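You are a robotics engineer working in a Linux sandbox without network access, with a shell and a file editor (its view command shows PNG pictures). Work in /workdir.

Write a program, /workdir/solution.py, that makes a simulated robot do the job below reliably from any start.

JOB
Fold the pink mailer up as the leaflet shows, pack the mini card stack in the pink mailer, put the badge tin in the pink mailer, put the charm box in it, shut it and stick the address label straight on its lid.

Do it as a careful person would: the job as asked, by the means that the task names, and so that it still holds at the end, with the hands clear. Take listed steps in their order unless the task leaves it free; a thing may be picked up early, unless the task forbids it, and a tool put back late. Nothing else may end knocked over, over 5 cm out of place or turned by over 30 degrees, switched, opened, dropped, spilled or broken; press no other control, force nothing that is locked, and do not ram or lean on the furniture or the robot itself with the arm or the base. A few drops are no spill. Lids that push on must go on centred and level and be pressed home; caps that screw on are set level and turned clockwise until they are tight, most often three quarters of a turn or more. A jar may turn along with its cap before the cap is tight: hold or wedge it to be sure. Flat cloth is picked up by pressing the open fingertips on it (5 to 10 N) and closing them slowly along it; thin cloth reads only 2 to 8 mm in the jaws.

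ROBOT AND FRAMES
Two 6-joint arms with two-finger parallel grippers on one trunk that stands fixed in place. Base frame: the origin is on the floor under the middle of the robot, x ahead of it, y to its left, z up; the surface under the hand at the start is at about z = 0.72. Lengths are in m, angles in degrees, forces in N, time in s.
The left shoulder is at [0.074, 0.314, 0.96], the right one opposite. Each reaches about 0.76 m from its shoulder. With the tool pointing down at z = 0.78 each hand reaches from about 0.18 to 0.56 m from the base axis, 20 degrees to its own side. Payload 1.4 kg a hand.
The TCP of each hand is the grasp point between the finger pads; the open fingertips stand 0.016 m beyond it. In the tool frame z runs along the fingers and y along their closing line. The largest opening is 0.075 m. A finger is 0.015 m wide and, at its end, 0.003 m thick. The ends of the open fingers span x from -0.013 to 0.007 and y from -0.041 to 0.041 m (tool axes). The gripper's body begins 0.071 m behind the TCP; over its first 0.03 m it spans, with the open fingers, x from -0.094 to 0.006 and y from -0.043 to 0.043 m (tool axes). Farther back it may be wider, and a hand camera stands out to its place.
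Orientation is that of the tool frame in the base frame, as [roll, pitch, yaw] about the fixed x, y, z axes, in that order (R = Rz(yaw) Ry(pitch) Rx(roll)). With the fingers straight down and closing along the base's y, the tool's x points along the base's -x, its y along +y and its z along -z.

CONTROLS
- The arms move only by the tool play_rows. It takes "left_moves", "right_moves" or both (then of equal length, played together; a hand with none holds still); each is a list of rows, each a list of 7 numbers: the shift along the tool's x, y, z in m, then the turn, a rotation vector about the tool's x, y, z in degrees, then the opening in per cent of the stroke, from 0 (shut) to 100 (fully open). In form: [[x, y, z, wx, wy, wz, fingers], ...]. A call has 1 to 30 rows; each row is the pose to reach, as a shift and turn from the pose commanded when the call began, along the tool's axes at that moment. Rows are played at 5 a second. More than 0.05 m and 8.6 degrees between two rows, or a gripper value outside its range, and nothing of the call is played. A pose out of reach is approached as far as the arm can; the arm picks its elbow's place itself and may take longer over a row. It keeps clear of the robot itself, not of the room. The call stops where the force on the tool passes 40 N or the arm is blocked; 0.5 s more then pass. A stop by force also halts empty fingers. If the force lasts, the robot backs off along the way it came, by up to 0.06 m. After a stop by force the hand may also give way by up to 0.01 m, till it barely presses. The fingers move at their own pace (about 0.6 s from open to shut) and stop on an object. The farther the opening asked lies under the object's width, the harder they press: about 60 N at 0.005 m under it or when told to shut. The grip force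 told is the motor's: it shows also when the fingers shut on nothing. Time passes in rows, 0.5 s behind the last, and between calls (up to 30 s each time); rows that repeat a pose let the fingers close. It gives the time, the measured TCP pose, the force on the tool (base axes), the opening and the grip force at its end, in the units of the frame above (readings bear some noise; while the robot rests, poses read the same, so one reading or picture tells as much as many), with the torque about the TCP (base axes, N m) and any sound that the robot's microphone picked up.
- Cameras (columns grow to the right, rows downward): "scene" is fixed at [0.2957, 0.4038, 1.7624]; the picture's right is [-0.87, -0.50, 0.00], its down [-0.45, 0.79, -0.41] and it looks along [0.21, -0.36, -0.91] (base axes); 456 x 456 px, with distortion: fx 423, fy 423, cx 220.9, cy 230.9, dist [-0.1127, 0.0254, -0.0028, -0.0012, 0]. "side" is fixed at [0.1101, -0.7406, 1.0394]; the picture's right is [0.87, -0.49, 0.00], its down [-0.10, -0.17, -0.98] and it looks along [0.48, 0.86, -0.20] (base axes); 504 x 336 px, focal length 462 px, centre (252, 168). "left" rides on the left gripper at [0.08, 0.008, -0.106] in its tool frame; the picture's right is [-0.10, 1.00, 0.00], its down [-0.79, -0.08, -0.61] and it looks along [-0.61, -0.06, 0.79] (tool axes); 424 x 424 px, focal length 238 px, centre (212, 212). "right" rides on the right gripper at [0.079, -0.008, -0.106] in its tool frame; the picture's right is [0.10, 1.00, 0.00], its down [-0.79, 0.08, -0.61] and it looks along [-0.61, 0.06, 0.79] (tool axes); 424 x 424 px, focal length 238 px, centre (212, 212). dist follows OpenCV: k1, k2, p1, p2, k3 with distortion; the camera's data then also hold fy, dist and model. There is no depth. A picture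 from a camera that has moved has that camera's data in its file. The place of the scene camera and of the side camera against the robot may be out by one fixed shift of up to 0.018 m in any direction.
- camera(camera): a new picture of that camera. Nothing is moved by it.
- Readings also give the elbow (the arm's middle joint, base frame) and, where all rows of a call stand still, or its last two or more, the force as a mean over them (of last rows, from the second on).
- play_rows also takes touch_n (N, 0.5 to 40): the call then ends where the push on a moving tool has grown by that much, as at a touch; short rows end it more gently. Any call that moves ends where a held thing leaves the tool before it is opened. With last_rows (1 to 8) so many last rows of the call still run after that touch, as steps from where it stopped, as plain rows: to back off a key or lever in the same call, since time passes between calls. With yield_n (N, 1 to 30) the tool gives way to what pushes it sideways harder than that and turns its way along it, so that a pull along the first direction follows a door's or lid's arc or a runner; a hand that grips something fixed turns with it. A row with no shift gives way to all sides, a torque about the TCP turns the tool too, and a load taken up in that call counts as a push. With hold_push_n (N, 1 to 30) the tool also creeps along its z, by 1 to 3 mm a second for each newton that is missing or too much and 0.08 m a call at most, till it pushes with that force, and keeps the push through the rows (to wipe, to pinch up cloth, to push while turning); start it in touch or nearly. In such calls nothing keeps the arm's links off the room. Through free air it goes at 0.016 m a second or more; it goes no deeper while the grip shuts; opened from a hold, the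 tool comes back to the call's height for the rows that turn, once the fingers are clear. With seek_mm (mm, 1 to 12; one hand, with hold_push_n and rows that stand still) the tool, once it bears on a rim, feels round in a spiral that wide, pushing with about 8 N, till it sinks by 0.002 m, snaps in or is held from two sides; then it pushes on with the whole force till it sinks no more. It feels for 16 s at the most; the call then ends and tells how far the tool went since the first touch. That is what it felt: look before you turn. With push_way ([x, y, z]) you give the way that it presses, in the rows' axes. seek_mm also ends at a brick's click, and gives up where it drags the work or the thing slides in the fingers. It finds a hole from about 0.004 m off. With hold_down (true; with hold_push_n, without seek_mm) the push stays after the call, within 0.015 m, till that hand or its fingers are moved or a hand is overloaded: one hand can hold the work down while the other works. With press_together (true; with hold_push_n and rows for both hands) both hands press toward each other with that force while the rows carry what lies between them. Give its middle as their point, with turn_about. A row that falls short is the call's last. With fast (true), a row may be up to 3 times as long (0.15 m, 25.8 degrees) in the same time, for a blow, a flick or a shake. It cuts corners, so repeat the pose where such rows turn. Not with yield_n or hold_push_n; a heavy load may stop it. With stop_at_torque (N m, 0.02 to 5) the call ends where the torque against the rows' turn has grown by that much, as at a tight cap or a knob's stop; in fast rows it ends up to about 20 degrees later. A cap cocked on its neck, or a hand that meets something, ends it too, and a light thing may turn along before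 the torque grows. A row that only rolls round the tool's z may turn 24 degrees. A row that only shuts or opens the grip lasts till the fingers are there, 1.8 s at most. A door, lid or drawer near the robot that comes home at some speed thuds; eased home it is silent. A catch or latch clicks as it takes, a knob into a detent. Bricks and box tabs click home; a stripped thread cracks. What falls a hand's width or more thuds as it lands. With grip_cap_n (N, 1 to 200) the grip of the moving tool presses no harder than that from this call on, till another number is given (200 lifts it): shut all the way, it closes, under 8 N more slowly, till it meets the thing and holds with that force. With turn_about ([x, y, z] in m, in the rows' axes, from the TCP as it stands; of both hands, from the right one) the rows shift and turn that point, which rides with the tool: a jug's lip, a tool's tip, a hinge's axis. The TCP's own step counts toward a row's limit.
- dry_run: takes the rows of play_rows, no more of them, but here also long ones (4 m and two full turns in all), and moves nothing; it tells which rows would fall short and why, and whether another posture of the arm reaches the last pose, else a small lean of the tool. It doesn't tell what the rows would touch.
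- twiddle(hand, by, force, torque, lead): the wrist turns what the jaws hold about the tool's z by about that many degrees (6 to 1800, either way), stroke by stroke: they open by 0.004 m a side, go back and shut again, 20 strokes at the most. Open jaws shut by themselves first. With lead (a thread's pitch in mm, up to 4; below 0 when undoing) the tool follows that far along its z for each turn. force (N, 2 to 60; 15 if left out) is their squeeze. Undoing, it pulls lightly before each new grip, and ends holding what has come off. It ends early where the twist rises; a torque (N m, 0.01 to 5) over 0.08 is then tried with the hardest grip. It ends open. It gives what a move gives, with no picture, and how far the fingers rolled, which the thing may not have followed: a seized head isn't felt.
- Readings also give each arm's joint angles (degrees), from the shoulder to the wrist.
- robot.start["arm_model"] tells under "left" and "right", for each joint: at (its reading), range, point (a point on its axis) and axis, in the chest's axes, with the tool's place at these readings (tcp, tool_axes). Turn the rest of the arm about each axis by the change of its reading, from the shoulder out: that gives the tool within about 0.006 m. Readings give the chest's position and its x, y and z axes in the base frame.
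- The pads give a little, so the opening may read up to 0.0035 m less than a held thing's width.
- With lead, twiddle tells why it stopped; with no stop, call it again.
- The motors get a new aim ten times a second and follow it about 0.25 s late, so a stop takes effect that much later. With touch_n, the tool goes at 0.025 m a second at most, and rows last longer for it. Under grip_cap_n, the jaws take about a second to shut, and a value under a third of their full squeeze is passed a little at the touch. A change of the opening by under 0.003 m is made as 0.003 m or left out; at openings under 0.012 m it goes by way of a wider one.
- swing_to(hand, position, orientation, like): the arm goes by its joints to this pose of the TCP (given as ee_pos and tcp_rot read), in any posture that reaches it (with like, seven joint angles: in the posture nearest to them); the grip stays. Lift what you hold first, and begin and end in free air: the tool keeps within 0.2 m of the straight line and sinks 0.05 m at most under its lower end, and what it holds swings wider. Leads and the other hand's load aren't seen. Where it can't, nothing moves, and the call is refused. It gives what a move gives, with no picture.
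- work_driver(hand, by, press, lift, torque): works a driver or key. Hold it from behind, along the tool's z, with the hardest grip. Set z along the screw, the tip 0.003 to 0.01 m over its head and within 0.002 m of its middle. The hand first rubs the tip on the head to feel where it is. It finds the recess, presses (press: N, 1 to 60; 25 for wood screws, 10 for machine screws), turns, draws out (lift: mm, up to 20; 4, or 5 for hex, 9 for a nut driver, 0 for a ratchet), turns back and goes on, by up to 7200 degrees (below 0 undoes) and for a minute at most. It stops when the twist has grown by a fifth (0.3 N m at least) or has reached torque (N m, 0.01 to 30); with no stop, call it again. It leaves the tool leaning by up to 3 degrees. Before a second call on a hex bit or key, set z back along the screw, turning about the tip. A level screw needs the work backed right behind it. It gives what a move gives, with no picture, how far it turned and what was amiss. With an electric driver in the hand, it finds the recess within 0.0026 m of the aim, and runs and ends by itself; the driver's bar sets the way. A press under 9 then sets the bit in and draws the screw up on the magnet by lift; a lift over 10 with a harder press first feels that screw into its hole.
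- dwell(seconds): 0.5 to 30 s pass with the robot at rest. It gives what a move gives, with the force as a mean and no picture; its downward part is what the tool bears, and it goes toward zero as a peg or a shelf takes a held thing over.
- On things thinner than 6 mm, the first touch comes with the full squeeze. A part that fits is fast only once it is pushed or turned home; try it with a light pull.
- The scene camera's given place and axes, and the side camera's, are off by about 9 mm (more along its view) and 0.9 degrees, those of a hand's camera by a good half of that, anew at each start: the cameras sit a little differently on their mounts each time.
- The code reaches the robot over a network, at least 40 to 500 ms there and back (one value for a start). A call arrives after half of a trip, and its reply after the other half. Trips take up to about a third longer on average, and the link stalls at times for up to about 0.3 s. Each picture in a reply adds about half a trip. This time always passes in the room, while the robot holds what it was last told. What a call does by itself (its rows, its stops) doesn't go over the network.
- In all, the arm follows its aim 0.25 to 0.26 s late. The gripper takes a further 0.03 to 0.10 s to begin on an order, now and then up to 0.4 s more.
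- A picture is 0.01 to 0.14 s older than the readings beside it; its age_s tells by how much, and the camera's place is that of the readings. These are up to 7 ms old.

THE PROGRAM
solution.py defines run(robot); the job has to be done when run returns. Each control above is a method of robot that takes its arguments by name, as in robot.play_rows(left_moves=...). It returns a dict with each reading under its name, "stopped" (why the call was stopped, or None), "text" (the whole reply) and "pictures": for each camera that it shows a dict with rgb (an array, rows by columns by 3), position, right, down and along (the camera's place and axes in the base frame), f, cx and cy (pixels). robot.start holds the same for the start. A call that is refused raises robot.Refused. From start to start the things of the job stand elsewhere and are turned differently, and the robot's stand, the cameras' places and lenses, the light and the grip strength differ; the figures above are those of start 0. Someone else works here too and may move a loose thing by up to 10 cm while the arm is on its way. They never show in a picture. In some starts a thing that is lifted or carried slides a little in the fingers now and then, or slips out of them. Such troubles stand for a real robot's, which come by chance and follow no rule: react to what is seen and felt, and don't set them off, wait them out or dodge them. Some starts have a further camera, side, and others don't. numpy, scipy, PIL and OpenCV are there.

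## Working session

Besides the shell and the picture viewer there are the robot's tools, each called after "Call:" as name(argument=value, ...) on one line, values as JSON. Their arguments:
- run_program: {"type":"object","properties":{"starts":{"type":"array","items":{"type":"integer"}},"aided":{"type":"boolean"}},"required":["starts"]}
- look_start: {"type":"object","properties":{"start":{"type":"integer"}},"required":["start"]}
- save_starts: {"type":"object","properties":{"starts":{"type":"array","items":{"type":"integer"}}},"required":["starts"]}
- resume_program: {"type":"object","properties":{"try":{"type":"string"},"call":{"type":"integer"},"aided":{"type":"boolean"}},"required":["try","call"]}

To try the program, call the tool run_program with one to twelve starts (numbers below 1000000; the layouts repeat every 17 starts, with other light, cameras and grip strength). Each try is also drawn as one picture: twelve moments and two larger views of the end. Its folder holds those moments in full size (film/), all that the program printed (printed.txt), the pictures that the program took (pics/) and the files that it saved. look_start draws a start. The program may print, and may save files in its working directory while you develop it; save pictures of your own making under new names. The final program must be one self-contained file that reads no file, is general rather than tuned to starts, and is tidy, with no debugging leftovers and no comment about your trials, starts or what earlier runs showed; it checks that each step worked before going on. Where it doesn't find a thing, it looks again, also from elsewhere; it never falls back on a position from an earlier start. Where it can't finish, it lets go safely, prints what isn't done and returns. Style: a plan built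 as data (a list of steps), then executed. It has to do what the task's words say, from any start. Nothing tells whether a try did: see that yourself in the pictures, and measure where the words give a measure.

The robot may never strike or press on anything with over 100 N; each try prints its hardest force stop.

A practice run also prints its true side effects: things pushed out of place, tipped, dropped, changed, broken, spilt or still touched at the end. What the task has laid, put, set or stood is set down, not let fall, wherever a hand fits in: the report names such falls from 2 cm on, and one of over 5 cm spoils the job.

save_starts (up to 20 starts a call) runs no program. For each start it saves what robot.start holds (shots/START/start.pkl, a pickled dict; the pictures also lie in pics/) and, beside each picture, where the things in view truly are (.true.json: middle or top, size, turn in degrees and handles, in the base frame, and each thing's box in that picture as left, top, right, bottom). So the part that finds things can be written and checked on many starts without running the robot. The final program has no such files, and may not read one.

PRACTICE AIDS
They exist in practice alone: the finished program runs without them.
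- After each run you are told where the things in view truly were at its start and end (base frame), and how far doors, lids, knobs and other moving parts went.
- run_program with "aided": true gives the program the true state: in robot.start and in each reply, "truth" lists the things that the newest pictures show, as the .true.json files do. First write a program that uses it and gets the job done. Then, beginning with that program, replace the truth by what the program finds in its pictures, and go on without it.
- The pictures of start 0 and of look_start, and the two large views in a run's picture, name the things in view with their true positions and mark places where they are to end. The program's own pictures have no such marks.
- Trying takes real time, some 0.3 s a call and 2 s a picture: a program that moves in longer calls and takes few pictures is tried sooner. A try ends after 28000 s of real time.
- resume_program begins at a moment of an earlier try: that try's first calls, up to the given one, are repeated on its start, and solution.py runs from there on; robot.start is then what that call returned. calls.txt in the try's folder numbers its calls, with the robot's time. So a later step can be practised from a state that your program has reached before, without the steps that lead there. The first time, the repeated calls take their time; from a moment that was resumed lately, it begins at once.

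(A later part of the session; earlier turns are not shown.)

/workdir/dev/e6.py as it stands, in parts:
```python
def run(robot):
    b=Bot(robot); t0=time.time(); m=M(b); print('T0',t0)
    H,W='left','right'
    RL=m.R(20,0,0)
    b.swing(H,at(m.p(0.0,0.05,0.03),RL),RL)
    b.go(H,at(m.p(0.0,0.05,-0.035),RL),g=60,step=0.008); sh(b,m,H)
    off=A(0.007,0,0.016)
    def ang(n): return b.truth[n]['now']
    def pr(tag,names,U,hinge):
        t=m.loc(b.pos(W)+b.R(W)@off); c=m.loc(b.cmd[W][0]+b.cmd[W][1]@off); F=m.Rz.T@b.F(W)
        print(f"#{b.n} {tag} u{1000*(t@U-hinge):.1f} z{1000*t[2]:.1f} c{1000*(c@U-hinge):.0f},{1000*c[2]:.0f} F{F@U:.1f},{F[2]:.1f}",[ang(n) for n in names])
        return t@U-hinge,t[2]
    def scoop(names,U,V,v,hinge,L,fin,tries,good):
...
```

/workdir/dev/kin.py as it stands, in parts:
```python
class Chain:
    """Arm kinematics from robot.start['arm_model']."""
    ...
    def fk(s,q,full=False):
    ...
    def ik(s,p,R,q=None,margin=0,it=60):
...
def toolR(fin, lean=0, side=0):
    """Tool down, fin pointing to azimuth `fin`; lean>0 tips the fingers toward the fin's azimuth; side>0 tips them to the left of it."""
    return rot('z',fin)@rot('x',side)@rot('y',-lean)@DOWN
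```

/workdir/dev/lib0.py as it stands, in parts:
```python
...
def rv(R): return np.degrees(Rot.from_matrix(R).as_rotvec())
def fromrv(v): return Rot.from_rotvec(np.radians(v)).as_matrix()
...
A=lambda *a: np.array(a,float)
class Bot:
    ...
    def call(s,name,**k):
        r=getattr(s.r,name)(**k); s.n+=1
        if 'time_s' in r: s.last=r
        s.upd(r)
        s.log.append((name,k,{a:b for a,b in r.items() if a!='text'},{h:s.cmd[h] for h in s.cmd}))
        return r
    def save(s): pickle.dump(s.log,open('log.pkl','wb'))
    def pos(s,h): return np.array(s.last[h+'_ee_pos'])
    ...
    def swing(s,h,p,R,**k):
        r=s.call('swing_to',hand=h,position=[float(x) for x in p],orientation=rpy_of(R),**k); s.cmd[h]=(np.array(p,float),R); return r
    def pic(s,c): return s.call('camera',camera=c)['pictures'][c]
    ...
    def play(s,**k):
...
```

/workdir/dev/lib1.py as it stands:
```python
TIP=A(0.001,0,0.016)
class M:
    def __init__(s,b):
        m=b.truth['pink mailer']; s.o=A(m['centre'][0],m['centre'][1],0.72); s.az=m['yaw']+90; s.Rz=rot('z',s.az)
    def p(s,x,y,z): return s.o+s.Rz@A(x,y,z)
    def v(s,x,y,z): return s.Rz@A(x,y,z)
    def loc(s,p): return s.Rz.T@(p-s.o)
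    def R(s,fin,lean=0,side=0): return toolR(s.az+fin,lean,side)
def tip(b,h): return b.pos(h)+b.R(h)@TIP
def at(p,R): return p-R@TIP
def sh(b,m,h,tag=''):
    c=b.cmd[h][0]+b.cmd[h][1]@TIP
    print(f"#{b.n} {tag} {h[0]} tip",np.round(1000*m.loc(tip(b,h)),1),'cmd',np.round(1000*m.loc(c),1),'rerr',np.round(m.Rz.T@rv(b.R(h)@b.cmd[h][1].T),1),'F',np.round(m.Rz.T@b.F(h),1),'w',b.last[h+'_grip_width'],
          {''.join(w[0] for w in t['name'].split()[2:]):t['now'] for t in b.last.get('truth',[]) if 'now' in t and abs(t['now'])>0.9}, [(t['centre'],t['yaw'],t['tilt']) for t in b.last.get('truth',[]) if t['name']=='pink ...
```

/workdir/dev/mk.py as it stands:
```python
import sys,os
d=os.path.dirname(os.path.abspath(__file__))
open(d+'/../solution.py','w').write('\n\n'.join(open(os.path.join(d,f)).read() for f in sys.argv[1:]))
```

```bash
cd /workdir && cat > dev/e7.py <<'EOF'
def run(robot):
    b=Bot(robot); m=M(b)
    def dry(h,p,R):
        rows=b.rows(h,[(p,R,0)])
        try: r=robot.dry_run(**{h+'_moves':rows}); return r['text']
        except robot.Refused as e: return 'REF '+str(e)
    off=A(0.007,0,0.016)
    W='right'
    out=open('dry.txt','w')
    R=toolR(90); b.swing(W,A(0.33,-0.1,0.80),R)
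    for fin in (90,120,150,170):
        for x in (0.28,0.24,0.20,0.16):
            R=toolR(fin,9); t=dry(W,A(x,0,0.745),R); print(fin,x,t,file=out)
    print('pairs',file=out)
    for finL in (0,90-180+0,60,-150):
        b.swing(W,A(0.33,-0.25,0.80),toolR(0))
        b.swing('left',A(0.35,0.05,0.76),toolR(finL))
        for fin in (0,-60,90,150):
            b.swing(W,A(0.35,-0.22,0.76),toolR(fin if fin<130 else 130))
            R=toolR(fin)
            rows=b.rows(W,[(A(0.35,y,0.76),R,0) for y in np.arange(-0.2,0.031,0.01)])
            r=robot.dry_run(right_moves=rows); print('L',finL,'R',fin,r['text'],file=out)
    print(r.keys())
EOF
python3 dev/mk.py lib0.py kin.py lib1.py e7.py
```

```text
(no output)
```

Call:
run_program(starts=[6], aided=true)

```text
start 6: the program ran to its end; ended at 49 s after 57 calls; force stops 0; side effects: none; picture: runs/014_start6/film.png
truly, at the start (base frame, m): pink mailer middle [0.379, 0.035, 0.721], turned -98.0 degrees; mini card stack middle [0.535, 0.41, 0.734], turned 20.0 degrees; pink mailer inside top [0.383, 0.034, 0.723], turned -98.0 degrees; badge tin middle [0.579, 0.329, 0.734], turned 6.0 degrees; charm box middle [0.576, 0.234, 0.734], turned 11.0 degrees; address label middle [0.458, -0.385, 0.795], turned -66.0 degrees; pink mailer right front ear middle [0.284, -0.061, 0.721], turned to -0.0 degrees (shut 90.0, open 0.0); pink mailer front wall middle [0.297, 0.046, 0.721], turned to 0.0 degrees (shut 90.0, open 0.0); pink mailer right outer wall middle [0.363, -0.084, 0.721], turned to -0.0 degrees (shut 90.0, open 0.0); pink mailer right wall top middle [0.358, -0.118, 0.721], turned to -0.0 degrees (shut 90.0, open 0.0); pink mailer right inner wall middle [0.354, -0.152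, 0.721], turned to -0.0 degrees (shut 90.0, open 0.0); pink mailer right back ear middle [0.445, -0.082, 0.721], turned to 0.0 degrees (shut 90.0, open 0.0); pink mailer back wall middle [0.461, 0.024, 0.721], turned to -0.0 degrees (shut 90.0, open 0.0); pink mailer left front ear middle [0.312, 0.152, 0.721], turned to -0.0 degrees (shut 90.0, open 0.0); pink mailer left outer wall middle [0.395, 0.154, 0.721], turned to -0.0 degrees (shut 90.0, open 0.0); pink mailer right lid wing middle [0.528, -0.086, 0.721], turned to 0.0 degrees (shut 90.0, open 0.0)
truly, at the end (base frame, m): pink mailer middle [0.379, 0.035, 0.721], turned -98.0 degrees; mini card stack middle [0.535, 0.41, 0.734], turned 20.0 degrees; pink mailer inside top [0.383, 0.034, 0.723], turned -98.0 degrees; badge tin middle [0.579, 0.329, 0.734], turned 6.0 degrees; charm box middle [0.576, 0.234, 0.734], turned 11.0 degrees; address label middle [0.458, -0.385, 0.795], turned -66.0 degrees; pink mailer front wall middle [0.297, 0.046, 0.721], turned to 0.0 degrees (shut 90.0, open 0.0); pink mailer right inner wall middle [0.354, -0.152, 0.721], turned to -0.0 degrees (shut 90.0, open 0.0); pink mailer left front ear middle [0.312, 0.152, 0.721], turned to -0.0 degrees (shut 90.0, open 0.0); pink mailer left outer wall middle [0.395, 0.154, 0.721], turned to -0.0 degrees (shut 90.0, open 0.0); pink mailer right wall top middle [0.358, -0.118, 0.721], turned to -0.0 degrees (shut 90.0, open 0.0); pink mailer back wall middle [0.461, 0.024, 0.721], turned to -0.0 degrees (shut 90.0, open 0.0); pink mailer left wall top middle [0.399, 0.188, 0.721], turned to -0.0 degrees (shut 90.0, open 0.0); pink mailer left back ear middle [0.474, 0.131, 0.721], turned to 0.0 degrees (shut 90.0, open 0.0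); pink mailer right outer wall middle [0.363, -0.084, 0.721], turned to -0.0 degrees (shut 90.0, open 0.0); pink mailer right front ear middle [0.284, -0.061, 0.721], turned to -0.0 degrees (shut 90.0, open 0.0)
truly, parts that move: pink mailer right front ear turns from 90 (shut) to 0 (open) degrees: -0 at the start, -0 to -0 on the way, -0 at the end; pink mailer front wall turns from 90 (shut) to 0 (open) degrees: 0 at the start, 0 to 0 on the way, 0 at the end; pink mailer right outer wall turns from 90 (shut) to 0 (open) degrees: -0 at the start, -0 to -0 on the way, -0 at the end; pink mailer right wall top turns from 90 (shut) to 0 (open) degrees: -0 at the start, -0 to -0 on the way, -0 at the end; pink mailer right inner wall turns from 90 (shut) to 0 (open) degrees: -0 at the start, -0 to -0 on the way, -0 at the end; pink mailer right back ear turns from 90 (shut) to 0 (open) degrees: 0 at the start, 0 to 0 on the way, 0 at the end; pink mailer back wall turns from 90 (shut) to 0 (open) degrees: -0 at the start, -0 to -0 on the way, -0 at the end; pink mailer left front ear turns from 90 (shut) to 0 (open) degrees: -0 at the start, -0 to -0 on the way, -0 at the end
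dict_keys(['stopped', 'text', 'right hand would fall short', 'truth', 'pictures'])
```

```bash
cd /workdir && cut -c1-420 runs/014_start6/dry.txt
```

```text
90 0.28 every row is in reach
90 0.24 every row is in reach
90 0.2 right hand would fall short: row 1 (row 1: the arm would meet the robot's body; short by 0.037 m and 2.0 degrees; no clear posture reaches the last pose from here; it does with the tool turned by [0.0, 30.0, 5.0] degrees about the base axes)
90 0.16 right hand would fall short: row 1 (row 1: the arm would meet the robot's body; short by 0.082 m and 4.0 degrees; no clear posture reaches the last pose from here)
120 0.28 every row is in reach
120 0.24 right hand would fall short: row 1 (row 1: the arm would meet the robot's body; short by 0.027 m and 6.0 degrees; no clear posture reaches the last pose from here; it does with the tool turned by [4.0, 14.0, 2.0] degrees about the base axes)
120 0.2 right hand would fall short: row 1 (row 1: the arm would meet the robot's body; short by 0.068 m and 12.0 degrees; no clear posture reaches the last pose from here)
120 0.16 right hand would fall short: row 1 (row 1: the arm would meet the robot's body; short by 0.105 m and 17.0 degrees; no clear posture reaches the last pose from here)
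150 0.28 every row is in reach
150 0.24 right hand would fall short: row 1 (row 1: the arm would meet the robot's body; short by 0.042 m and 17.0 degrees; no clear posture reaches the last pose from here; it does with the tool turned by [-8.0, 29.0, 3.0] degrees about the base axes)
150 0.2 right hand would fall short: row 1 (row 1: the arm would meet the robot's body; short by 0.082 m and 29.0 degrees; no clear posture reaches the last pose from here)
150 0.16 right hand would fall short: row 1 (row 1: the arm would meet the robot's body; short by 0.117 m and 34.0 degrees; no clear posture reaches the last pose from here)
170 0.28 every row is in reach
170 0.24 right hand would fall short: row 1 (row 1: the arm would meet the robot's body; short by 0.047 m and 25.0 degrees; no clear posture reaches the last pose from here; it does with the tool turned by [-8.0, 12.0, 2.0] degrees about the base axes)
170 0.2 right hand would fall short: row 1 (row 1: the arm would meet the robot's body; short by 0.087 m and 40.0 degrees; no clear posture reaches the last pose from here)
170 0.16 right hand would fall short: row 1 (row 1: the arm would meet the robot's body; short by 0.122 m and 48.0 degrees; no clear posture reaches the last pose from here)
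pairs
L 0 R 0 right hand would fall short: row 12, 13, 14, 15, 16, 17, 18, 19, 20, 21, 22, 23, 24 (row 12: the arm would meet the other arm; short by 0.01 m and 0.0 degrees; no clear posture reaches the last pose from here)
L 0 R -60 right hand would fall short: row 16, 17, 18, 19, 20, 21, 22, 23, 24 (row 16: the arm would meet the other arm; short by 0.005 m and 0.0 degrees; no clear posture reaches the last pose from here; it does with the tool turned by [29.0, -8.0, 0.0] degrees about the base axes)
L 0 R 90 right hand would fall short: row 10, 11, 12, 13, 14, 15, 16, 17, 18, 19, 20, 21, 22, 23, 24 (row 10: the arm would meet the other arm; short by 0.01 m and 0.0 degrees; no clear posture reaches the last pose from here; it does with the tool turned by [-21.0, -21.0, 0.0] degrees about the base axes)
L 0 R 150 right hand would fall short: row 1, 2, 3, 4, 14, 15, 16, 17, 18, 19, 20, 21, 22, 23, 24 (row 1: joint 6 at its end (1 is at the shoulder); short by 0.005 m and 7.0 degrees; no clear posture reaches the last pose from here; it does with the tool turned by [13.0, -8.0, 0.0] degrees about the base axes)
L -90 R 0 right hand would fall short: row 11, 12, 13, 14, 15, 16, 17, 18, 19, 20, 21, 22, 23, 24 (row 11: the arm would meet the other arm; short by 0.012 m and 0.0 degrees; no clear posture reaches the last pose from here)
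L -90 R -60 right hand would fall short: row 13, 14, 15, 16, 17, 18, 19, 20, 21, 22, 23, 24 (row 13: the arm would meet the other arm; short by 0.01 m and 0.0 degrees; no clear posture reaches the last pose from here)
L -90 R 90 right hand would fall short: row 3, 4, 5, 6, 7, 8, 9, 10, 11, 12, 13, 14, 15, 16, 17, 18, 19, 20, 21, 22, 23, 24 (row 3: the arm would meet the other arm; short by 0.005 m and 0.0 degrees; no clear posture reaches the last pose from here)
L -90 R 150 right hand would fall short: row 1, 2, 3, 4, 6, 7, 8, 9, 10, 11, 12, 13, 14, 15, 16, 17, 18, 19, 20, 21, 22, 23, 24 (row 1: joint 6 at its end (1 is at the shoulder); short by 0.005 m and 7.0 degrees; no clear posture reaches the last pose from here; it does with the tool turned by [-29.0, -8.0, 0.0] degrees about the base axes)
L 60 R 0 right hand would fall short: row 16, 17, 18, 19, 20, 21, 22, 23, 24 (row 16: the arm would meet the other arm; short by 0.005 m and 0.0 degrees; no clear posture reaches the last pose from here)
L 60 R -60 right hand would fall short: row 19, 20, 21, 22, 23, 24 (row 19: the arm would meet the other arm; short by 0.009 m and 0.0 degrees; no clear posture reaches the last pose from here; it does with the tool turned by [26.0, 15.0, 0.0] degrees about the base axes)
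L 60 R 90 right hand would fall short: row 12, 13, 14, 15, 16, 17, 18, 19, 20, 21, 22, 23, 24 (row 12: the arm would meet the other arm; short by 0.006 m and 0.0 degrees; no clear posture reaches the last pose from here; it does with the tool turned by [0.0, -30.0, 0.0] degrees about the base axes)
L 60 R 150 right hand would fall short: row 1, 2, 3, 4, 14, 15, 16, 17, 18, 19, 20, 21, 22, 23, 24 (row 1: joint 6 at its end (1 is at the shoulder); short by 0.005 m and 7.0 degrees; no clear posture reaches the last pose from here; it does with the tool turned by [4.0, -14.0, 0.0] degrees about the base axes)
L -150 R 0 right hand would fall short: row 14, 15, 16, 17, 18, 19, 20, 21, 22, 23, 24 (row 14: the arm would meet the other arm; short by 0.01 m and 0.0 degrees; no clear posture reaches the last pose from here; it does with the tool turned by [21.0, 21.0, 0.0] degrees about the base axes)
L -150 R -60 right hand would fall short: row 14, 15, 16, 17, 18, 19, 20, 21, 22, 23, 24 (row 14: the arm would meet the other arm; short by 0.007 m and 0.0 degrees; no clear posture reaches the last pose from here; it does with the tool turned by [8.0, 29.0, 0.0] degrees about the base axes)
L -150 R 90 right hand would fall short: row 8, 9, 10, 11, 12, 13, 14, 15, 16, 17, 18, 19, 20, 21, 22, 23, 24 (row 8: the arm would meet the other arm; short by 0.011 m and 0.0 degrees; no clear posture reaches the last pose from here; it does with the tool turned by [21.0, 21.0, 0.0] degrees about the base axes)
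L -150 R 150 right hand would fall short: row 1, 2, 3, 4, 7, 8, 9, 10, 11, 12, 13, 14, 15, 16, 17, 18, 19, 20, 21, 22, 23, 24 (row 1: joint 6 at its end (1 is at the shoulder); short by 0.005 m and 7.0 degrees; no clear posture reaches the last pose from here)
```

```bash
cd /workdir
sed -i 's/RL=m.R(20,0,0)/RL=m.R(60,0,0)/; s/m.p(0.0,0.05,/m.p(0.01,0.045,/g' dev/e6.py && python3 dev/mk.py lib0.py kin.py lib1.py e6.py
```

```text
(no output)
```

Call:
run_program(starts=[0,17], aided=true)

```text
start 0: the program ran to its end; ended at 57 s after 42 calls; force stops 0; side effects: swap box is still touched; picture: runs/015_start0/film.png
truly, at the start (base frame, m): pink mailer middle [0.454, 0.009, 0.721], turned -91.0 degrees; mini card stack middle [0.682, 0.254, 0.734], turned -122.0 degrees; pink mailer inside top [0.458, 0.009, 0.723], turned -91.0 degrees; badge tin middle [0.597, 0.292, 0.734], turned -136.0 degrees; charm box middle [0.543, 0.369, 0.734], turned -131.0 degrees; address label middle [0.491, -0.324, 0.795], turned -122.0 degrees; pink mailer right front ear middle [0.372, -0.098, 0.721], turned to -0.0 degrees (shut 90.0, open 0.0); pink mailer front wall middle [0.372, 0.01, 0.721], turned to 0.0 degrees (shut 90.0, open 0.0); pink mailer right outer wall middle [0.453, -0.111, 0.721], turned to -0.0 degrees (shut 90.0, open 0.0); pink mailer left front ear middle [0.374, 0.117, 0.721], turned to -0.0 degrees (shut 90.0, open 0.0); pink mailer right wall top middle [0.453, -0.146, 0.721], turned to -0.0 degrees (shut 90.0, open 0.0); pink mailer right inner wall middle [0.453, -0.18, 0.721], turned to -0.0 degrees (shut 90.0, open 0.0); pink mailer left outer wall middle [0.455, 0.129, 0.721], turned to -0.0 degrees (shut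 90.0, open 0.0); pink mailer right back ear middle [0.535, -0.099, 0.721], turned to 0.0 degrees (shut 90.0, open 0.0); pink mailer back wall middle [0.538, 0.008, 0.721], turned to -0.0 degrees (shut 90.0, open 0.0); pink mailer left wall top middle [0.456, 0.164, 0.721], turned to -0.0 degrees (shut 90.0, open 0.0)
truly, at the end (base frame, m): pink mailer middle [0.457, 0.008, 0.721], turned -89.0 degrees; mini card stack middle [0.682, 0.254, 0.734], turned -122.0 degrees; pink mailer inside top [0.461, 0.008, 0.723], turned -89.0 degrees; badge tin middle [0.597, 0.292, 0.734], turned -136.0 degrees; charm box middle [0.543, 0.369, 0.734], turned -131.0 degrees; address label middle [0.491, -0.324, 0.795], turned -122.0 degrees; pink mailer right inner wall middle [0.459, -0.181, 0.722], turned to -0.0 degrees (shut 90.0, open 0.0); pink mailer back wall middle [0.54, 0.009, 0.721], turned to 0.0 degrees (shut 90.0, open 0.0); pink mailer left outer wall middle [0.456, 0.128, 0.721], turned to 0.0 degrees (shut 90.0, open 0.0); pink mailer right wall top middle [0.459, -0.147, 0.722], turned to -0.0 degrees (shut 90.0, open 0.0); pink mailer left back ear middle [0.537, 0.116, 0.722], turned to 0.0 degrees (shut 90.0, open 0.0); pink mailer front wall middle [0.374, 0.007, 0.722], turned to 0.8 degrees (shut 90.0, open 0.0); pink mailer left front ear middle [0.374, 0.114, 0.722], turned to 0.0 degrees (shut 90.0, open 0.0); pink mailer left wall top middle [0.455, 0.163, 0.722], turned to -0.0 degrees (shut 90.0, open 0.0); pink mailer right outer wall middle [0.458, -0.112, 0.722], turned to 0.0 degrees (shut 90.0, open 0.0); pink mailer right front ear middle [0.377, -0.101, 0.722], turned to 0.0 degrees (shut 90.0, open 0.0)
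truly, parts that move: pink mailer right front ear turns from 90 (shut) to 0 (open) degrees: -0 at the start, -0 to -0 on the way, 0 at the end; pink mailer front wall turns from 90 (shut) to 0 (open) degrees: 0 at the start, 0 to 1.1 on the way, 0.8 at the end; pink mailer right outer wall turns from 90 (shut) to 0 (open) degrees: -0 at the start, -0 to 0.2 on the way, 0 at the end; pink mailer left front ear turns from 90 (shut) to 0 (open) degrees: -0 at the start, -0 to -0 on the way, 0 at the end; pink mailer right wall top turns from 90 (shut) to 0 (open) degrees: -0 at the start, -0 to -0 on the way, -0 at the end; pink mailer right inner wall turns from 90 (shut) to 0 (open) degrees: -0 at the start, -0 to -0 on the way, -0 at the end; pink mailer left outer wall turns from 90 (shut) to 0 (open) degrees: -0 at the start, -0 to -0 on the way, 0 at the end; pink mailer right back ear turns from 90 (shut) to 0 (open) degrees: 0 at the start, 0 to 0 on the way, -0 at the end
T0 1798280739.9431574
#2  l tip [12.3 41.   3. ] cmd [ 10.  45. -35.] rerr [-0.8 -0.2 -0.6] F [-6.7  3.6 13.8] w 0.0451 {} [([0.454, 0.009, 0.721], -91.0, 0)] 
#5 down u79.2 z0.0 c80,-5 F-0.7,1.0 [0.0]
#6 in u57.0 z0.2 c40,1 F3.5,0.4 [0.0]
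#7 up u56.6 z-0.9 c39,6 F-0.7,-2.0 [0.0]
#8 up u55.2 z-1.6 c38,9 F1.3,-0.8 [0.1]
#9 up u45.2 z5.8 c38,12 F-0.5,-0.6 [1.1]
#10 out u65.6 z28.8 c62,35 F-0.3,-1.8 [1.1]
#12 down u79.3 z0.0 c80,-5 F-0.3,0.8 [1.1]
#13 in u51.9 z1.5 c40,1 F3.4,0.8 [0.1]
#14 up u33.5 z5.2 c34,6 F-1.7,-0.2 [0.1]
#15 up u34.2 z4.5 c33,9 F-1.8,-1.8 [0.1]
#16 up u33.3 z8.5 c33,12 F-0.6,-0.3 [0.1]
#17 out u66.3 z27.2 c62,35 F0.9,-1.4 [0.1]
#19 down u80.9 z-1.9 c80,-5 F1.3,1.8 [0.1]
#20 in u55.5 z-0.5 c40,-1 F5.0,1.9 [0.0]
#21 up u55.3 z-1.8 c37,4 F0.4,-1.2 [0.0]
#22 up u53.1 z-1.8 c37,7 F1.3,-0.5 [0.4]
#23 up u42.5 z5.6 c36,10 F-0.1,0.4 [0.8]
#24 out u65.3 z27.6 c62,35 F0.3,-1.2 [0.8]
#28 down u149.6 z-0.3 c150,-5 F0.6,0.7 [0.1, -0.0, -0.0]
#29 in u114.1 z2.4 c110,1 F1.7,1.2 [0.0, -0.0, -0.0]
#30 up u96.1 z6.9 c96,6 F0.7,0.2 [0.0, -0.0, -0.0]
#31 up u95.0 z10.0 c96,9 F-0.7,-0.3 [0.0, -0.0, -0.0]
#32 up u94.8 z13.1 c96,12 F-0.9,0.4 [0.0, -0.0, -0.0]
#33 out u131.3 z31.4 c132,35 F0.4,-0.8 [0.0, -0.0, -0.0]
#35 down u149.7 z-0.6 c150,-5 F0.6,1.0 [0.0, -0.0, -0.0]
#36 in u112.4 z3.7 c110,0 F1.0,1.0 [0.0, -0.0, -0.0]
#37 up u94.2 z7.2 c94,5 F0.5,0.8 [0.0, -0.0, -0.0]
#38 up u93.2 z10.2 c94,8 F-0.4,1.3 [0.0, -0.0, -0.0]
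#39 up u93.7 z13.1 c94,11 F-0.4,1.2 [0.0, -0.0, -0.0]
#40 out u133.2 z32.2 c132,35 F-0.3,0.4 [0.0, -0.0, -0.0]
real 154.3815417289734 1798280894.3247008

start 17: the program ran to its end; ended at 61 s after 42 calls; force stops 0; side effects: swap box is still touched; picture: runs/015_start17/film.png
truly, at the start (base frame, m): pink mailer middle [0.454, 0.009, 0.721], turned -91.0 degrees; mini card stack middle [0.682, 0.254, 0.734], turned -122.0 degrees; pink mailer inside top [0.458, 0.009, 0.723], turned -91.0 degrees; badge tin middle [0.597, 0.292, 0.734], turned -136.0 degrees; charm box middle [0.543, 0.369, 0.734], turned -131.0 degrees; address label middle [0.491, -0.324, 0.795], turned -122.0 degrees; pink mailer left front ear middle [0.374, 0.117, 0.721], turned to -0.0 degrees (shut 90.0, open 0.0); pink mailer left inner wall middle [0.456, 0.198, 0.721], turned to -0.0 degrees (shut 90.0, open 0.0); pink mailer left wall top middle [0.456, 0.164, 0.721], turned to -0.0 degrees (shut 90.0, open 0.0); pink mailer left outer wall middle [0.455, 0.129, 0.721], turned to -0.0 degrees (shut 90.0, open 0.0); pink mailer right front ear middle [0.372, -0.098, 0.721], turned to -0.0 degrees (shut 90.0, open 0.0); pink mailer front wall middle [0.372, 0.01, 0.721], turned to 0.0 degrees (shut 90.0, open 0.0); pink mailer right outer wall middle [0.453, -0.111, 0.721], turned to -0.0 degrees (shut 90.0, open 0.0); pink mailer left back ear middle [0.537, 0.116, 0.721], turned to 0.0 degrees (shut 90.0, open 0.0); pink mailer right wall top middle [0.453, -0.146, 0.721], turned to -0.0 degrees (shut 90.0, open 0.0); pink mailer right inner wall middle [0.453, -0.18, 0.721], turned to -0.0 degrees (shut 90.0, open 0.0)
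truly, at the end (base frame, m): pink mailer middle [0.455, 0.008, 0.721], turned -91.0 degrees; mini card stack middle [0.682, 0.254, 0.734], turned -122.0 degrees; pink mailer inside top [0.459, 0.008, 0.723], turned -91.0 degrees; badge tin middle [0.597, 0.292, 0.734], turned -136.0 degrees; charm box middle [0.543, 0.369, 0.734], turned -131.0 degrees; address label middle [0.491, -0.324, 0.795], turned -122.0 degrees; pink mailer right inner wall middle [0.453, -0.18, 0.722], turned to -0.0 degrees (shut 90.0, open 0.0); pink mailer left outer wall middle [0.456, 0.128, 0.721], turned to 0.0 degrees (shut 90.0, open 0.0); pink mailer back wall middle [0.538, 0.008, 0.721], turned to 0.0 degrees (shut 90.0, open 0.0); pink mailer right wall top middle [0.453, -0.146, 0.722], turned to -0.0 degrees (shut 90.0, open 0.0); pink mailer left back ear middle [0.537, 0.115, 0.722], turned to 0.0 degrees (shut 90.0, open 0.0); pink mailer front wall middle [0.372, 0.009, 0.722], turned to 0.0 degrees (shut 90.0, open 0.0); pink mailer left wall top middle [0.456, 0.163, 0.722], turned to -0.0 degrees (shut 90.0, open 0.0); pink mailer right outer wall middle [0.453, -0.112, 0.722], turned to 0.0 degrees (shut 90.0, open 0.0); pink mailer left front ear middle [0.374, 0.117, 0.722], turned to 0.0 degrees (shut 90.0, open 0.0); pink mailer right front ear middle [0.372, -0.098, 0.722], turned to 0.0 degrees (shut 90.0, open 0.0)
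truly, parts that move: pink mailer left front ear turns from 90 (shut) to 0 (open) degrees: -0 at the start, -0 to -0 on the way, 0 at the end; pink mailer left inner wall turns from 90 (shut) to 0 (open) degrees: -0 at the start, -0 to -0 on the way, -0 at the end; pink mailer left wall top turns from 90 (shut) to 0 (open) degrees: -0 at the start, -0 to -0 on the way, -0 at the end; pink mailer left outer wall turns from 90 (shut) to 0 (open) degrees: -0 at the start, -0 to -0 on the way, 0 at the end; pink mailer right front ear turns from 90 (shut) to 0 (open) degrees: -0 at the start, -0 to -0 on the way, 0 at the end; pink mailer front wall turns from 90 (shut) to 0 (open) degrees: 0 at the start, 0 to 0 on the way, 0 at the end; pink mailer right outer wall turns from 90 (shut) to 0 (open) degrees: -0 at the start, -0 to -0 on the way, 0 at the end; pink mailer left back ear turns from 90 (shut) to 0 (open) degrees: 0 at the start, 0 to 0 on the way, 0 at the end
T0 1798280734.695865
#2  l tip [14.4 44.8  3.1] cmd [ 10.  45. -35.] rerr [-0.5 -0.6 -0.1] F [-4.9  3.8 12.8] w 0.0452 {} [([0.454, 0.009, 0.721], -91.0, 0)] 
#5 down u81.1 z-0.6 c80,-5 F0.2,0.8 [0.0]
#6 in u42.1 z2.8 c40,0 F2.3,1.1 [0.0]
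#7 up u25.8 z6.2 c24,5 F1.7,1.6 [0.0]
#8 up u24.8 z2.9 c23,8 F-2.2,-1.3 [0.0]
#9 up u23.2 z7.8 c23,11 F-1.0,0.4 [0.0]
#10 out u60.9 z31.5 c62,35 F-1.5,-1.3 [0.0]
#12 down u78.4 z0.6 c80,-5 F-0.4,1.2 [0.0]
#13 in u40.5 z5.1 c40,2 F2.1,0.8 [0.0]
#14 up u25.7 z8.7 c22,7 F2.9,1.0 [0.0]
#15 up u22.7 z6.5 c22,10 F-3.3,-1.9 [0.0]
#16 up u21.5 z9.3 c21,13 F-1.8,-1.4 [0.0]
#17 out u62.3 z31.7 c62,35 F0.5,0.1 [0.0]
#19 down u78.3 z-0.3 c80,-5 F0.3,1.5 [0.0]
#20 in u40.1 z3.4 c40,1 F1.0,-0.6 [0.0]
#21 up u24.1 z7.5 c22,6 F2.8,2.3 [0.0]
#22 up u22.1 z4.8 c21,9 F-2.2,-1.3 [0.0]
#23 up u21.2 z7.9 c21,12 F0.2,0.1 [0.0]
#24 out u59.8 z30.9 c62,35 F-1.1,-1.1 [0.0]
#28 down u149.7 z-0.2 c150,-5 F0.5,2.2 [0.0, -0.0, -0.0]
#29 in u112.3 z2.9 c110,1 F0.2,-1.1 [0.0, -0.0, -0.0]
#30 up u95.2 z7.8 c94,6 F-0.4,0.7 [0.0, -0.0, -0.0]
#31 up u93.4 z10.6 c94,9 F0.0,1.6 [0.0, -0.0, -0.0]
#32 up u93.1 z14.0 c94,12 F-0.6,2.0 [0.0, -0.0, -0.0]
#33 out u132.3 z31.6 c132,35 F0.8,-1.2 [0.0, -0.0, -0.0]
#35 down u149.1 z0.2 c150,-5 F0.6,1.1 [0.0, -0.0, -0.0]
#36 in u109.7 z3.6 c110,1 F1.0,2.2 [0.0, -0.0, -0.0]
#37 up u92.7 z7.9 c92,6 F1.1,1.1 [0.0, -0.0, -0.0]
#38 up u91.3 z10.6 c91,9 F0.2,0.5 [0.0, -0.0, -0.0]
#39 up u90.6 z13.8 c91,12 F-0.0,0.8 [0.0, -0.0, -0.0]
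#40 out u129.6 z32.4 c132,35 F-0.2,-1.4 [0.0, -0.0, -0.0]
real 165.77180290222168 1798280900.4676702
```

```bash
cd /workdir && cat > dev/t2.py <<'EOF'
import sys,pickle
exec(open('dev/lib0.py').read()); exec(open('dev/kin.py').read())
run=sys.argv[1]; st=int(run.split('start')[1])%17
S=pickle.load(open(f'shots/{st}/start.pkl','rb'))
log=pickle.load(open(f'runs/{run}/log.pkl','rb'))
h=sys.argv[2]
ch=Chain(S['arm_model'][h],np.array(S['chest position']))
k=[0,1,3,4,5,6]; qp=None
for i,(name,a,r,cmd) in enumerate(log[:-1]):
    if name not in('play_rows',) or h+'_moves' not in a: 
        if h+'_joint angles' in r: qp=np.array(r[h+'_joint angles'])[k]
        continue
    p0,R0=cmd[h]; row=a[h+'_moves'][-1]
    p=p0+R0@np.array(row[:3]); R=R0@fromrv(row[3:6])
    q=np.array(r[h+'_joint angles'])[k]
    qc,e=ch.ik(p,R,q)
    _,_,J,_=ch.fk(q,True)
    F=np.r_[r[h+'_contact_force'],r[h+'_wrist_torque']]
    print(i+1,'dq',np.round(q-qp,1) if qp is not None else '','err',np.round(qc-q,2),'tau',np.round(-J.T@F,2)); qp=q
EOF
python3 dev/t2.py 015_start17 right; python3 -c "
import pickle
S=pickle.load(open('/workdir/shots/0/start.pkl','rb'));print(S['arm_model']['right']); print([k for k in S])"
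```

```text
4 dq [ 0.3  1.7  0.6 -1.9  0.  -0.3] err [ 0.04  0.47  0.26 -0.51 -0.19 -0.19] tau [ 0.28  0.3   0.12 -0.02 -0.18  0.02]
5 dq [-0.2  4.1 -0.1 -3.5  0.1 -0.1] err [-0.24  0.52  0.19 -0.93 -0.26 -0.57] tau [ 0.19  0.11 -0.2  -0.19 -0.03 -0.05]
6 dq [-4.2  3.6 -8.2  4.7  0.  -4.5] err [-0.49  0.53 -0.42  0.22  0.   -0.56] tau [-0.14 -0.15 -0.87 -0.64  0.09 -0.12]
7 dq [ 0.1  0.  -0.1 -1.4  5.   0.2] err [ 0.3   0.29 -0.4  -0.6   0.44  0.37] tau [-0.01  0.15 -0.56 -0.52  0.03 -0.09]
8 dq [ 3.7 -0.4  4.1 -6.8  8.1  3.4] err [ 0.4  -0.81  0.23 -0.24  0.74  0.7 ] tau [ 0.27 -0.05  0.6   0.46 -0.06  0.1 ]
9 dq [ 3.8 -0.4  3.4 -5.5  8.9  3.3] err [ 0.32 -0.48  0.24 -0.26  0.61  0.68] tau [ 0.22  0.28  0.34  0.14 -0.08  0.04]
10 dq [ -1.5  -7.    0.4  10.2 -13.4  -0.6] err [-0.04 -0.66  0.22  0.55 -0.4  -0.04] tau [-0.43  0.23  1.17  0.86  0.17  0.15]
11 dq [-1.5  0.2  0.1  1.7 -8.4 -1.5] err [-0.15  0.35  0.66  0.09 -0.49 -0.38] tau [ 0.    0.49  0.04 -0.18 -0.05 -0.07]
12 dq [-0.3  3.9  0.1 -3.4  0.1 -0.3] err [-0.33  0.61  0.4  -0.44 -0.56 -0.56] tau [ 0.17  0.44  0.27  0.02 -0.07 -0.03]
13 dq [-4.5  3.3 -7.9  5.3 -0.1 -4.6] err [-0.29  0.77 -0.54  0.3  -0.2  -0.46] tau [-0.08 -0.2  -0.83 -0.57  0.07 -0.14]
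14 dq [ 0.3  0.1 -0.5 -1.2  4.5  0.1] err [ 0.14  0.6  -0.46 -0.54  0.75  0.41] tau [ 0.24 -0.6  -1.65 -1.11 -0.05 -0.16]
15 dq [ 3.7 -0.3  3.9 -6.5  8.8  4. ] err [ 0.23 -0.62  0.4  -0.5   0.34  0.13] tau [ 0.13  0.07  1.19  0.84 -0.01  0.15]
16 dq [ 3.5 -0.2  3.5 -5.7  8.3  2.9] err [ 0.44 -0.53  0.38 -0.39  0.79  0.5 ] tau [-0.49  0.21  1.15  0.73  0.22  0.21]
17 dq [ -1.   -6.9   0.8  10.  -13.3  -0.5] err [-0.24 -0.76  0.22  0.35 -0.3  -0.14] tau [-0.24  0.06  0.05  0.03  0.03 -0.  ]
18 dq [-1.5  0.   0.5  1.2 -8.4 -1.6] err [-0.35  0.45  0.27  0.38 -0.39 -0.38] tau [-0.24  0.13  0.75  0.52  0.04  0.11]
19 dq [-0.6  4.  -0.1 -3.4  0.1 -0.6] err [-0.23  0.62  0.2  -0.14 -0.46 -0.27] tau [-0.17  0.53  0.31  0.01  0.03 -0.03]
20 dq [-4.5  3.6 -8.2  5.3 -0.1 -4.4] err [-0.19  0.58 -0.43  0.48 -0.1  -0.36] tau [-0.08 -0.43 -0.52 -0.23  0.11 -0.07]
21 dq [ 0.3  0.1 -0.7 -0.9  4.7  0.5] err [ 0.2   0.47 -0.25 -0.61  0.65  0.06] tau [ 0.39 -0.19 -1.52 -1.19 -0.12 -0.17]
22 dq [ 3.7 -0.3  4.1 -6.6  8.7  3.4] err [ 0.28 -0.76  0.42 -0.5   0.34  0.37] tau [0.04 0.02 0.78 0.55 0.01 0.14]
23 dq [ 3.8 -0.2  3.4 -5.8  8.6  3.3] err [ 0.18 -0.66  0.5  -0.29  0.49  0.34] tau [ 0.21 -0.12 -0.3  -0.17 -0.03 -0.04]
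24 dq [ -1.4  -7.    0.8   9.9 -13.5  -0.7] err [-0.04 -0.96  0.42  0.65 -0.4  -0.04] tau [-0.18  0.06  0.71  0.55  0.06  0.03]
25 dq [ 0.  -6.1 -2.5  9.5  0.  -0.1] err [-0.04 -1.1  -0.35  0.65 -0.4   0.05] tau [-0.03 -0.75 -0.91 -0.37  0.07 -0.06]
27 dq [ 0.1  1.5  0.5 -1.8  0.1  0.1] err [-0.26  0.55  0.29 -0.42  0.24  0.35] tau [ 0.01  0.48  0.49  0.14 -0.03  0.02]
28 dq [ 0.2  3.8  0.4 -4.2  0.   0.5] err [ 0.15  0.59  0.32 -0.4   0.25  0.46] tau [ 0.19  0.89  0.66  0.13 -0.04  0.03]
29 dq [ 5.8  0.6 -2.2  2.6  0.3  6. ] err [ 0.29  0.56 -0.45  0.34  0.    0.48] tau [-0.15 -0.75 -0.89 -0.39 -0.    0.11]
30 dq [-0.2  0.4 -1.4  1.  -5.4  0. ] err [-0.13  0.58 -0.39  0.26 -0.6  -0.13] tau [-0.44 -0.26 -0.86 -0.58  0.16  0.09]
31 dq [-4.   1.1 -0.4  0.3 -9.  -3.7] err [-0.31  0.69 -0.6  -0.06 -0.57 -0.64] tau [-0.15  0.16 -0.43 -0.46  0.1   0.02]
32 dq [-3.9  2.3 -1.6  0.6 -9.  -4.3] err [-0.27  0.79 -0.69  0.48 -0.41 -0.48] tau [-0.51  0.21 -0.63 -0.56  0.25  0.09]
33 dq [ 0.4 -6.6  2.   2.7 13.9  0.3] err [ 0.36 -0.99  0.65  0.44  0.5   0.55] tau [ 0.47  0.09  0.78  0.64 -0.19 -0.07]
34 dq [ 1.1 -0.4  3.1 -3.   9.   1. ] err [ 0.34 -0.65  0.39 -0.42  0.43  0.55] tau [ 0.18  0.11  0.86  0.61 -0.06 -0.04]
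35 dq [ 0.8  2.6  0.3 -4.   0.   0.7] err [ 0.15  0.59  0.52 -0.6   0.45  0.46] tau [ 0.23  0.53  0.46  0.15 -0.11  0.02]
36 dq [ 5.8  0.5 -2.   2.5 -0.1  6. ] err [ 0.29  0.6  -0.46  0.3   0.6   0.48] tau [ 0.18  0.42 -0.3  -0.41 -0.07  0.1 ]
37 dq [ 0.1  0.6 -1.5  1.  -5.   0.1] err [-0.06  0.52 -0.51  0.35 -0.4   0.14] tau [ 0.09 -0.15 -0.91 -0.63 -0.09  0.1 ]
38 dq [-3.9  1.1 -0.5  0.1 -8.8 -3.7] err [-0.33  0.59 -0.53  0.13 -0.58 -0.36] tau [-0.13 -0.23 -0.73 -0.46  0.03  0.05]
39 dq [-3.9  2.3 -1.6  0.9 -8.9 -3.8] err [-0.29  0.66 -0.55  0.27 -0.53 -0.69] tau [-0.4  -0.37 -1.11 -0.7   0.1   0.12]
40 dq [ 0.4 -6.8  2.   2.9 13.9  0. ] err [-0.04 -0.89  0.84  0.05  0.4   0.25] tau [ 0.21  0.1   0.95  0.75 -0.03 -0.12]
{'at': [43.26, 15.46, 0.0, 81.81, 83.1, 89.59, 42.92], 'range': [[-148.0, 173.0], [-88.0, 118.0], [0.0, 0.0], [2.0, 175.0], [-88.0, 88.0], [2.0, 178.0], [-118.0, 118.0]], 'point': [[0.06, -0.3, -0.0409], [0.0745, -0.2863, 0.0], [0.0745, -0.2863, 0.0], [0.1258, -0.2381, 0.2545], [0.3083, -0.0663, 0.283], [0.3368, -0.0396, 0.2087], [0.3077, -0.0666, 0.1737]], 'axis': [[0.0, 0.0, 1.0], [-0.6853, 0.7283, 0.0], [0.0, 0.0, 0.0], [-0.6853, 0.7283, 0.0], [-0.6853, 0.7283, 0.0], [-0.7283, -0.6852, 0.0065], [-0.0096, 0.0008, -1.0]], 'slides': [False, False, False, False, False, False, False], 'tcp': [0.2624, -0.0668, 0.0431], 'tool_axes': [[-0.9999, -0.0058, 0.0096], [-0.0058, 1.0, 0.0008], [-0.0096, 0.0008, -1.0]]}
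['stopped', 'text', 'time_s', 'left_ee_pos', 'left_tcp_rot', 'left_contact_force', 'left_wrist_torque', 'left_grip_width', 'left_finger_force', 'left_joint angles', 'left_elbow', 'right_ee_pos', 'right_tcp_rot', 'right_contact_force', 'right_wrist_torque', 'right_grip_width', 'right_finger_force', 'right_joint angles', 'right_elbow', 'chest position', 'chest axes', 'pictures', 'arm_model']
```

```bash
cd /workdir && cat > dev/t3.py <<'EOF'
import sys,pickle,glob
exec(open('dev/lib0.py').read()); exec(open('dev/kin.py').read())
D=[]
for f in sorted(glob.glob('runs/*/log.pkl')):
    st=int(f.split('start')[1].split('/')[0])%17
    S=pickle.load(open(f'shots/{st}/start.pkl','rb')); log=pickle.load(open(f,'rb'))
    for h in('left','right'):
        ch=Chain(S['arm_model'][h],np.array(S['chest position'])); k=[0,1,3,4,5,6]; qp=None
        for i,(name,a,r,cmd) in enumerate(log):
            if name=='play_rows' and h+'_moves' in a and not r['stopped'] and qp is not None and 'hold_push_n' not in a and 'touch_n' not in a and 'short' not in str(r.keys()):
                p0,R0=cmd[h]; row=a[h+'_moves'][-1]
                p=p0+R0@np.array(row[:3]); R=R0@fromrv(row[3:6]); q=np.array(r[h+'_joint angles'])[k]
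                qc,e=ch.ik(p,R,q); _,_,J,_=ch.fk(q,True)
                F=np.r_[r[h+'_contact_force'],r[h+'_wrist_torque']]
                if e<1e-3: D.append((q-qp,qc-q,-J.T@F,np.linalg.norm(F[:3]),f))
            if h+'_joint angles' in r: qp=np.array(r[h+'_joint angles'])[k]
dq,e,tau,Fn=[np.array([d[i] for d in D]) for i in range(4)]
print(len(D),(Fn>6).sum())
for j in range(6):
    s=(abs(dq[:,j])>0.8)&(Fn<3)
    d=np.sign(dq[s,j])*e[s,j]
    m=Fn>6
    X=np.c_[tau[m,j],np.tanh(dq[m,j]/0.4)]; c=np.linalg.lstsq(X,e[m,j],rcond=None)[0]
    print(j,'dead',np.median(d).round(2),d.std().round(2),'bias',e[s,j].mean().round(2),'kp',(57.3/c[0]).round(1),'d',c[1].round(2),'res',(X@c-e[m,j]).std().round(2),'tau rms',tau[m,j].std().round(2))
EOF
python3 dev/t3.py
```

```text
240 29
0 dead 0.26 0.15 bias 0.03 kp 71.1 d 0.03 res 0.19 tau rms 0.96
1 dead 0.69 0.29 bias -0.12 kp 64.3 d 0.11 res 0.35 tau rms 1.24
2 dead 0.4 0.22 bias -0.13 kp 101.4 d -0.04 res 0.27 tau rms 0.44
3 dead 0.4 0.42 bias -0.02 kp 20.7 d 0.07 res 0.59 tau rms 0.49
4 dead 0.5 0.68 bias 0.03 kp 20.5 d -0.14 res 0.56 tau rms 0.42
5 dead 0.36 0.17 bias 0.09 kp 21.5 d 0.33 res 0.26 tau rms 0.12
```

```bash
cd /workdir
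cat > dev/lib2.py <<'EOF'
KP=np.array([80,80,80,20,20,20.]); DEAD=np.array([.27,.68,.42,.4,.5,.4]); JI=[0,1,3,4,5,6]
OUT=open('out.txt','w')
def say(*a): print(*a,file=OUT); OUT.flush()
class Bot2(Bot):
    """des = wanted pose; cmd = what is sent (with friction and force feed-forward)."""
    def __init__(s,robot):
        Bot.__init__(s,robot); S=robot.start
        s.ch={h:Chain(S['arm_model'][h],np.array(S['chest position'])) for h in('left','right')}
        s.des=dict(s.cmd); s.qd={h:s.q(h) for h in s.ch}; s.sg={h:np.zeros(6) for h in s.ch}; s.Fd={h:np.zeros(3) for h in s.ch}
    def q(s,h): return np.array(s.last[h+'_joint angles'])[JI]
    def swing(s,h,p,R,**k):
        r=Bot.swing(s,h,p,R,**k); s.des[h]=s.cmd[h]; s.qd[h]=s.ch[h].ik(p,R,s.q(h))[0]; s.sg[h]=np.zeros(6); s.Fd[h]=np.zeros(3); return r
    def comp(s,h,p,R,g,F):
        ch=s.ch[h]; q,e=ch.ik(p,R,s.qd[h])
        if e>2e-3: say('   ik short',round(e,4),q.round(0))
        s.sg[h]=np.clip(s.sg[h]+(q-s.qd[h])/0.15,-1,1); s.qd[h]=q; s.des[h]=(p,R); s.Fd[h]=F
        J=ch.fk(q,True)[2]
        tau=J[:3].T@F+J[3:].T@np.cross(R@TIP,F)
        return (*ch.fk(q+DEAD*s.sg[h]+np.degrees(tau/KP)),g)
    def path(s,h,ways,step=0.02,astep=5,hold=0):
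        """ways: (p,R,g,F) ; None keeps"""
        out=[]; g0=s.g[h]
        for w in ways:
            p,R,g,F=(list(w)+[None]*4)[:4]; p0,R0=s.des[h]; F0=s.Fd[h]
            p=p0 if p is None else np.array(p,float); R=R0 if R is None else R; g0=g0 if g is None else g; F=F0 if F is None else np.array(F,float)
            d=rv(R0.T@R); n=max(1,int(np.ceil(max(np.linalg.norm(p-p0)/step,np.linalg.norm(d)/astep,np.linalg.norm(F-F0)/5)-1e-6)))
            out+=[s.comp(h,p0+(p-p0)*k/n,R0@fromrv(d*k/n),g0,F0+(F-F0)*k/n) for k in range(1,n+1)]
        return out+[out[-1]]*hold
    def mv(s,h,*ways,step=0.02,astep=5,hold=0,**k):
        r=s.play(**{h:s.path(h,ways,step,astep,hold)},**k)
        if r['stopped']: s.des[h]=s.cmd[h]; s.qd[h]=s.q(h); s.Fd[h]=np.zeros(3); say('   STOP',r['stopped'])
        for k in r:
            if 'short' in k: say('   SHORT',r[k])
        if r.get('sound'): say('   SOUND',r['sound'])
        return r
EOF
cat > dev/e8.py <<'EOF'
def run(robot):
    b=Bot2(robot); t0=time.time(); m=M(b)
    H,W='left','right'
    RL=m.R(60,0,0)
    b.swing(H,at(m.p(0.01,0.045,0.03),RL),RL)
    b.mv(H,(at(m.p(0.01,0.045,-0.003),RL),RL,60),(None,None,None,(0,0,-18)),step=0.008); say('hold',m.loc(tip(b,H)),b.F(H))
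    off=A(0.007,0,0.016)
    def ang(n): return b.truth[n]['now']
    def pr(tag,names,U,hinge):
        t=m.loc(b.pos(W)+b.R(W)@off); c=m.loc(b.des[W][0]+b.des[W][1]@off); F=m.Rz.T@b.F(W)
        say(f"#{b.n} {tag} u{1000*(t@U-hinge):.1f} z{1000*t[2]:.1f} d{1000*(c@U-hinge):.0f},{1000*c[2]:.1f} F{F@U:.1f},{F[2]:.1f}",[ang(n) for n in names])
        return t@U-hinge,t[2]
    def scoop(names,U,V,v,hinge,L,fin,tries,good):
        def P(u,z,lean,fi=0,fd=0):
            R=m.R(fin,lean); return (m.p(*(U*(hinge+u)+V*v+A(0,0,z)))-R@off,R,0,m.v(*(-U*fi+A(0,0,-fd))))
        p,R,_,_=P(L+0.022,0.03,9); b.swing(W,p,R)
        for k,(l0,push,fd) in enumerate(tries):
            b.mv(W,P(L+0.022,0.02,l0),P(L+0.018,-0.008,l0),step=0.008); _,z0=pr('down',names,U,hinge)
            b.mv(W,P(L+0.016,z0,l0,fd,fd),P(L-0.014,z0,l0,fd,fd),step=0.008); ue,z1=pr('in',names,U,hinge)
            for z,lean in ((0.002,0),(0.005,0),(0.009,-5),(0.014,-15),(0.022,-25),(0.032,-35)):
                b.mv(W,P(ue-z*z/L/2,z1+z,l0+lean,push,-0.3),step=0.004,astep=5); pr('up',names,U,hinge)
                if z>0.008 and sum(ang(n) for n in names)<2.5: break
            if sum(ang(n) for n in names)>good: return P,ue-L,z0
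            b.mv(W,P(L,0.035,0)); pr('out',names,U,hinge)
    names=['front wall'];U=A(-1,0,0)
    r=scoop(names,U,A(0,1,0),-0.04,0.0515,0.062,160,((6,4,2),(3,8,2)),12)
    if r:
        P,du,z0=r
        for a in (45,90,120,150):
            for aa in ((a-20,a) if a<100 else (80,a-20,a)):
                rr=0.04; b.mv(W,P(du-0.004+rr*np.cos(np.radians(aa)),z0+rr*np.sin(np.radians(aa)),-30 if aa<60 else -15),step=0.012); pr('fold%d'%aa,names,U,0.0515)
            b.mv(W,P(du+0.06,z0+0.025,-20),step=0.02); pr('rel',names,U,0.0515)
        b.call('dwell',seconds=3); pr('rel',names,U,0.0515)
        b.mv(W,P(0.07,0.1,0))
    names=['right outer wall','right wall top','right inner wall'];U=A(0,-1,0)
    b.mv(W,(b.des[W][0]+A(0,0,0.05),))
    r=scoop(names,U,A(1,0,0),-0.025,0.088,0.132,-85,((6,3,2),(3,5,3)),15)
    if r:
        P,du,z0=r
        for u,z in ((0.105,0.045),(0.09,0.045),(0.075,0.045),(0.06,0.045),(0.13,0.02),(0.08,0.02),(0.05,0.03),(0.02,0.04),(0.0,0.04),(0.10,0.03)):
            b.mv(W,P(du+u,z0+z,-30),step=0.012); pr('fold',names,U,0.088)
    b.pic('side'); b.pic('right')
    print('real',time.time()-t0)
    b.save()
EOF
python3 dev/mk.py lib0.py kin.py lib1.py lib2.py e8.py
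```

```text
(no output)
```

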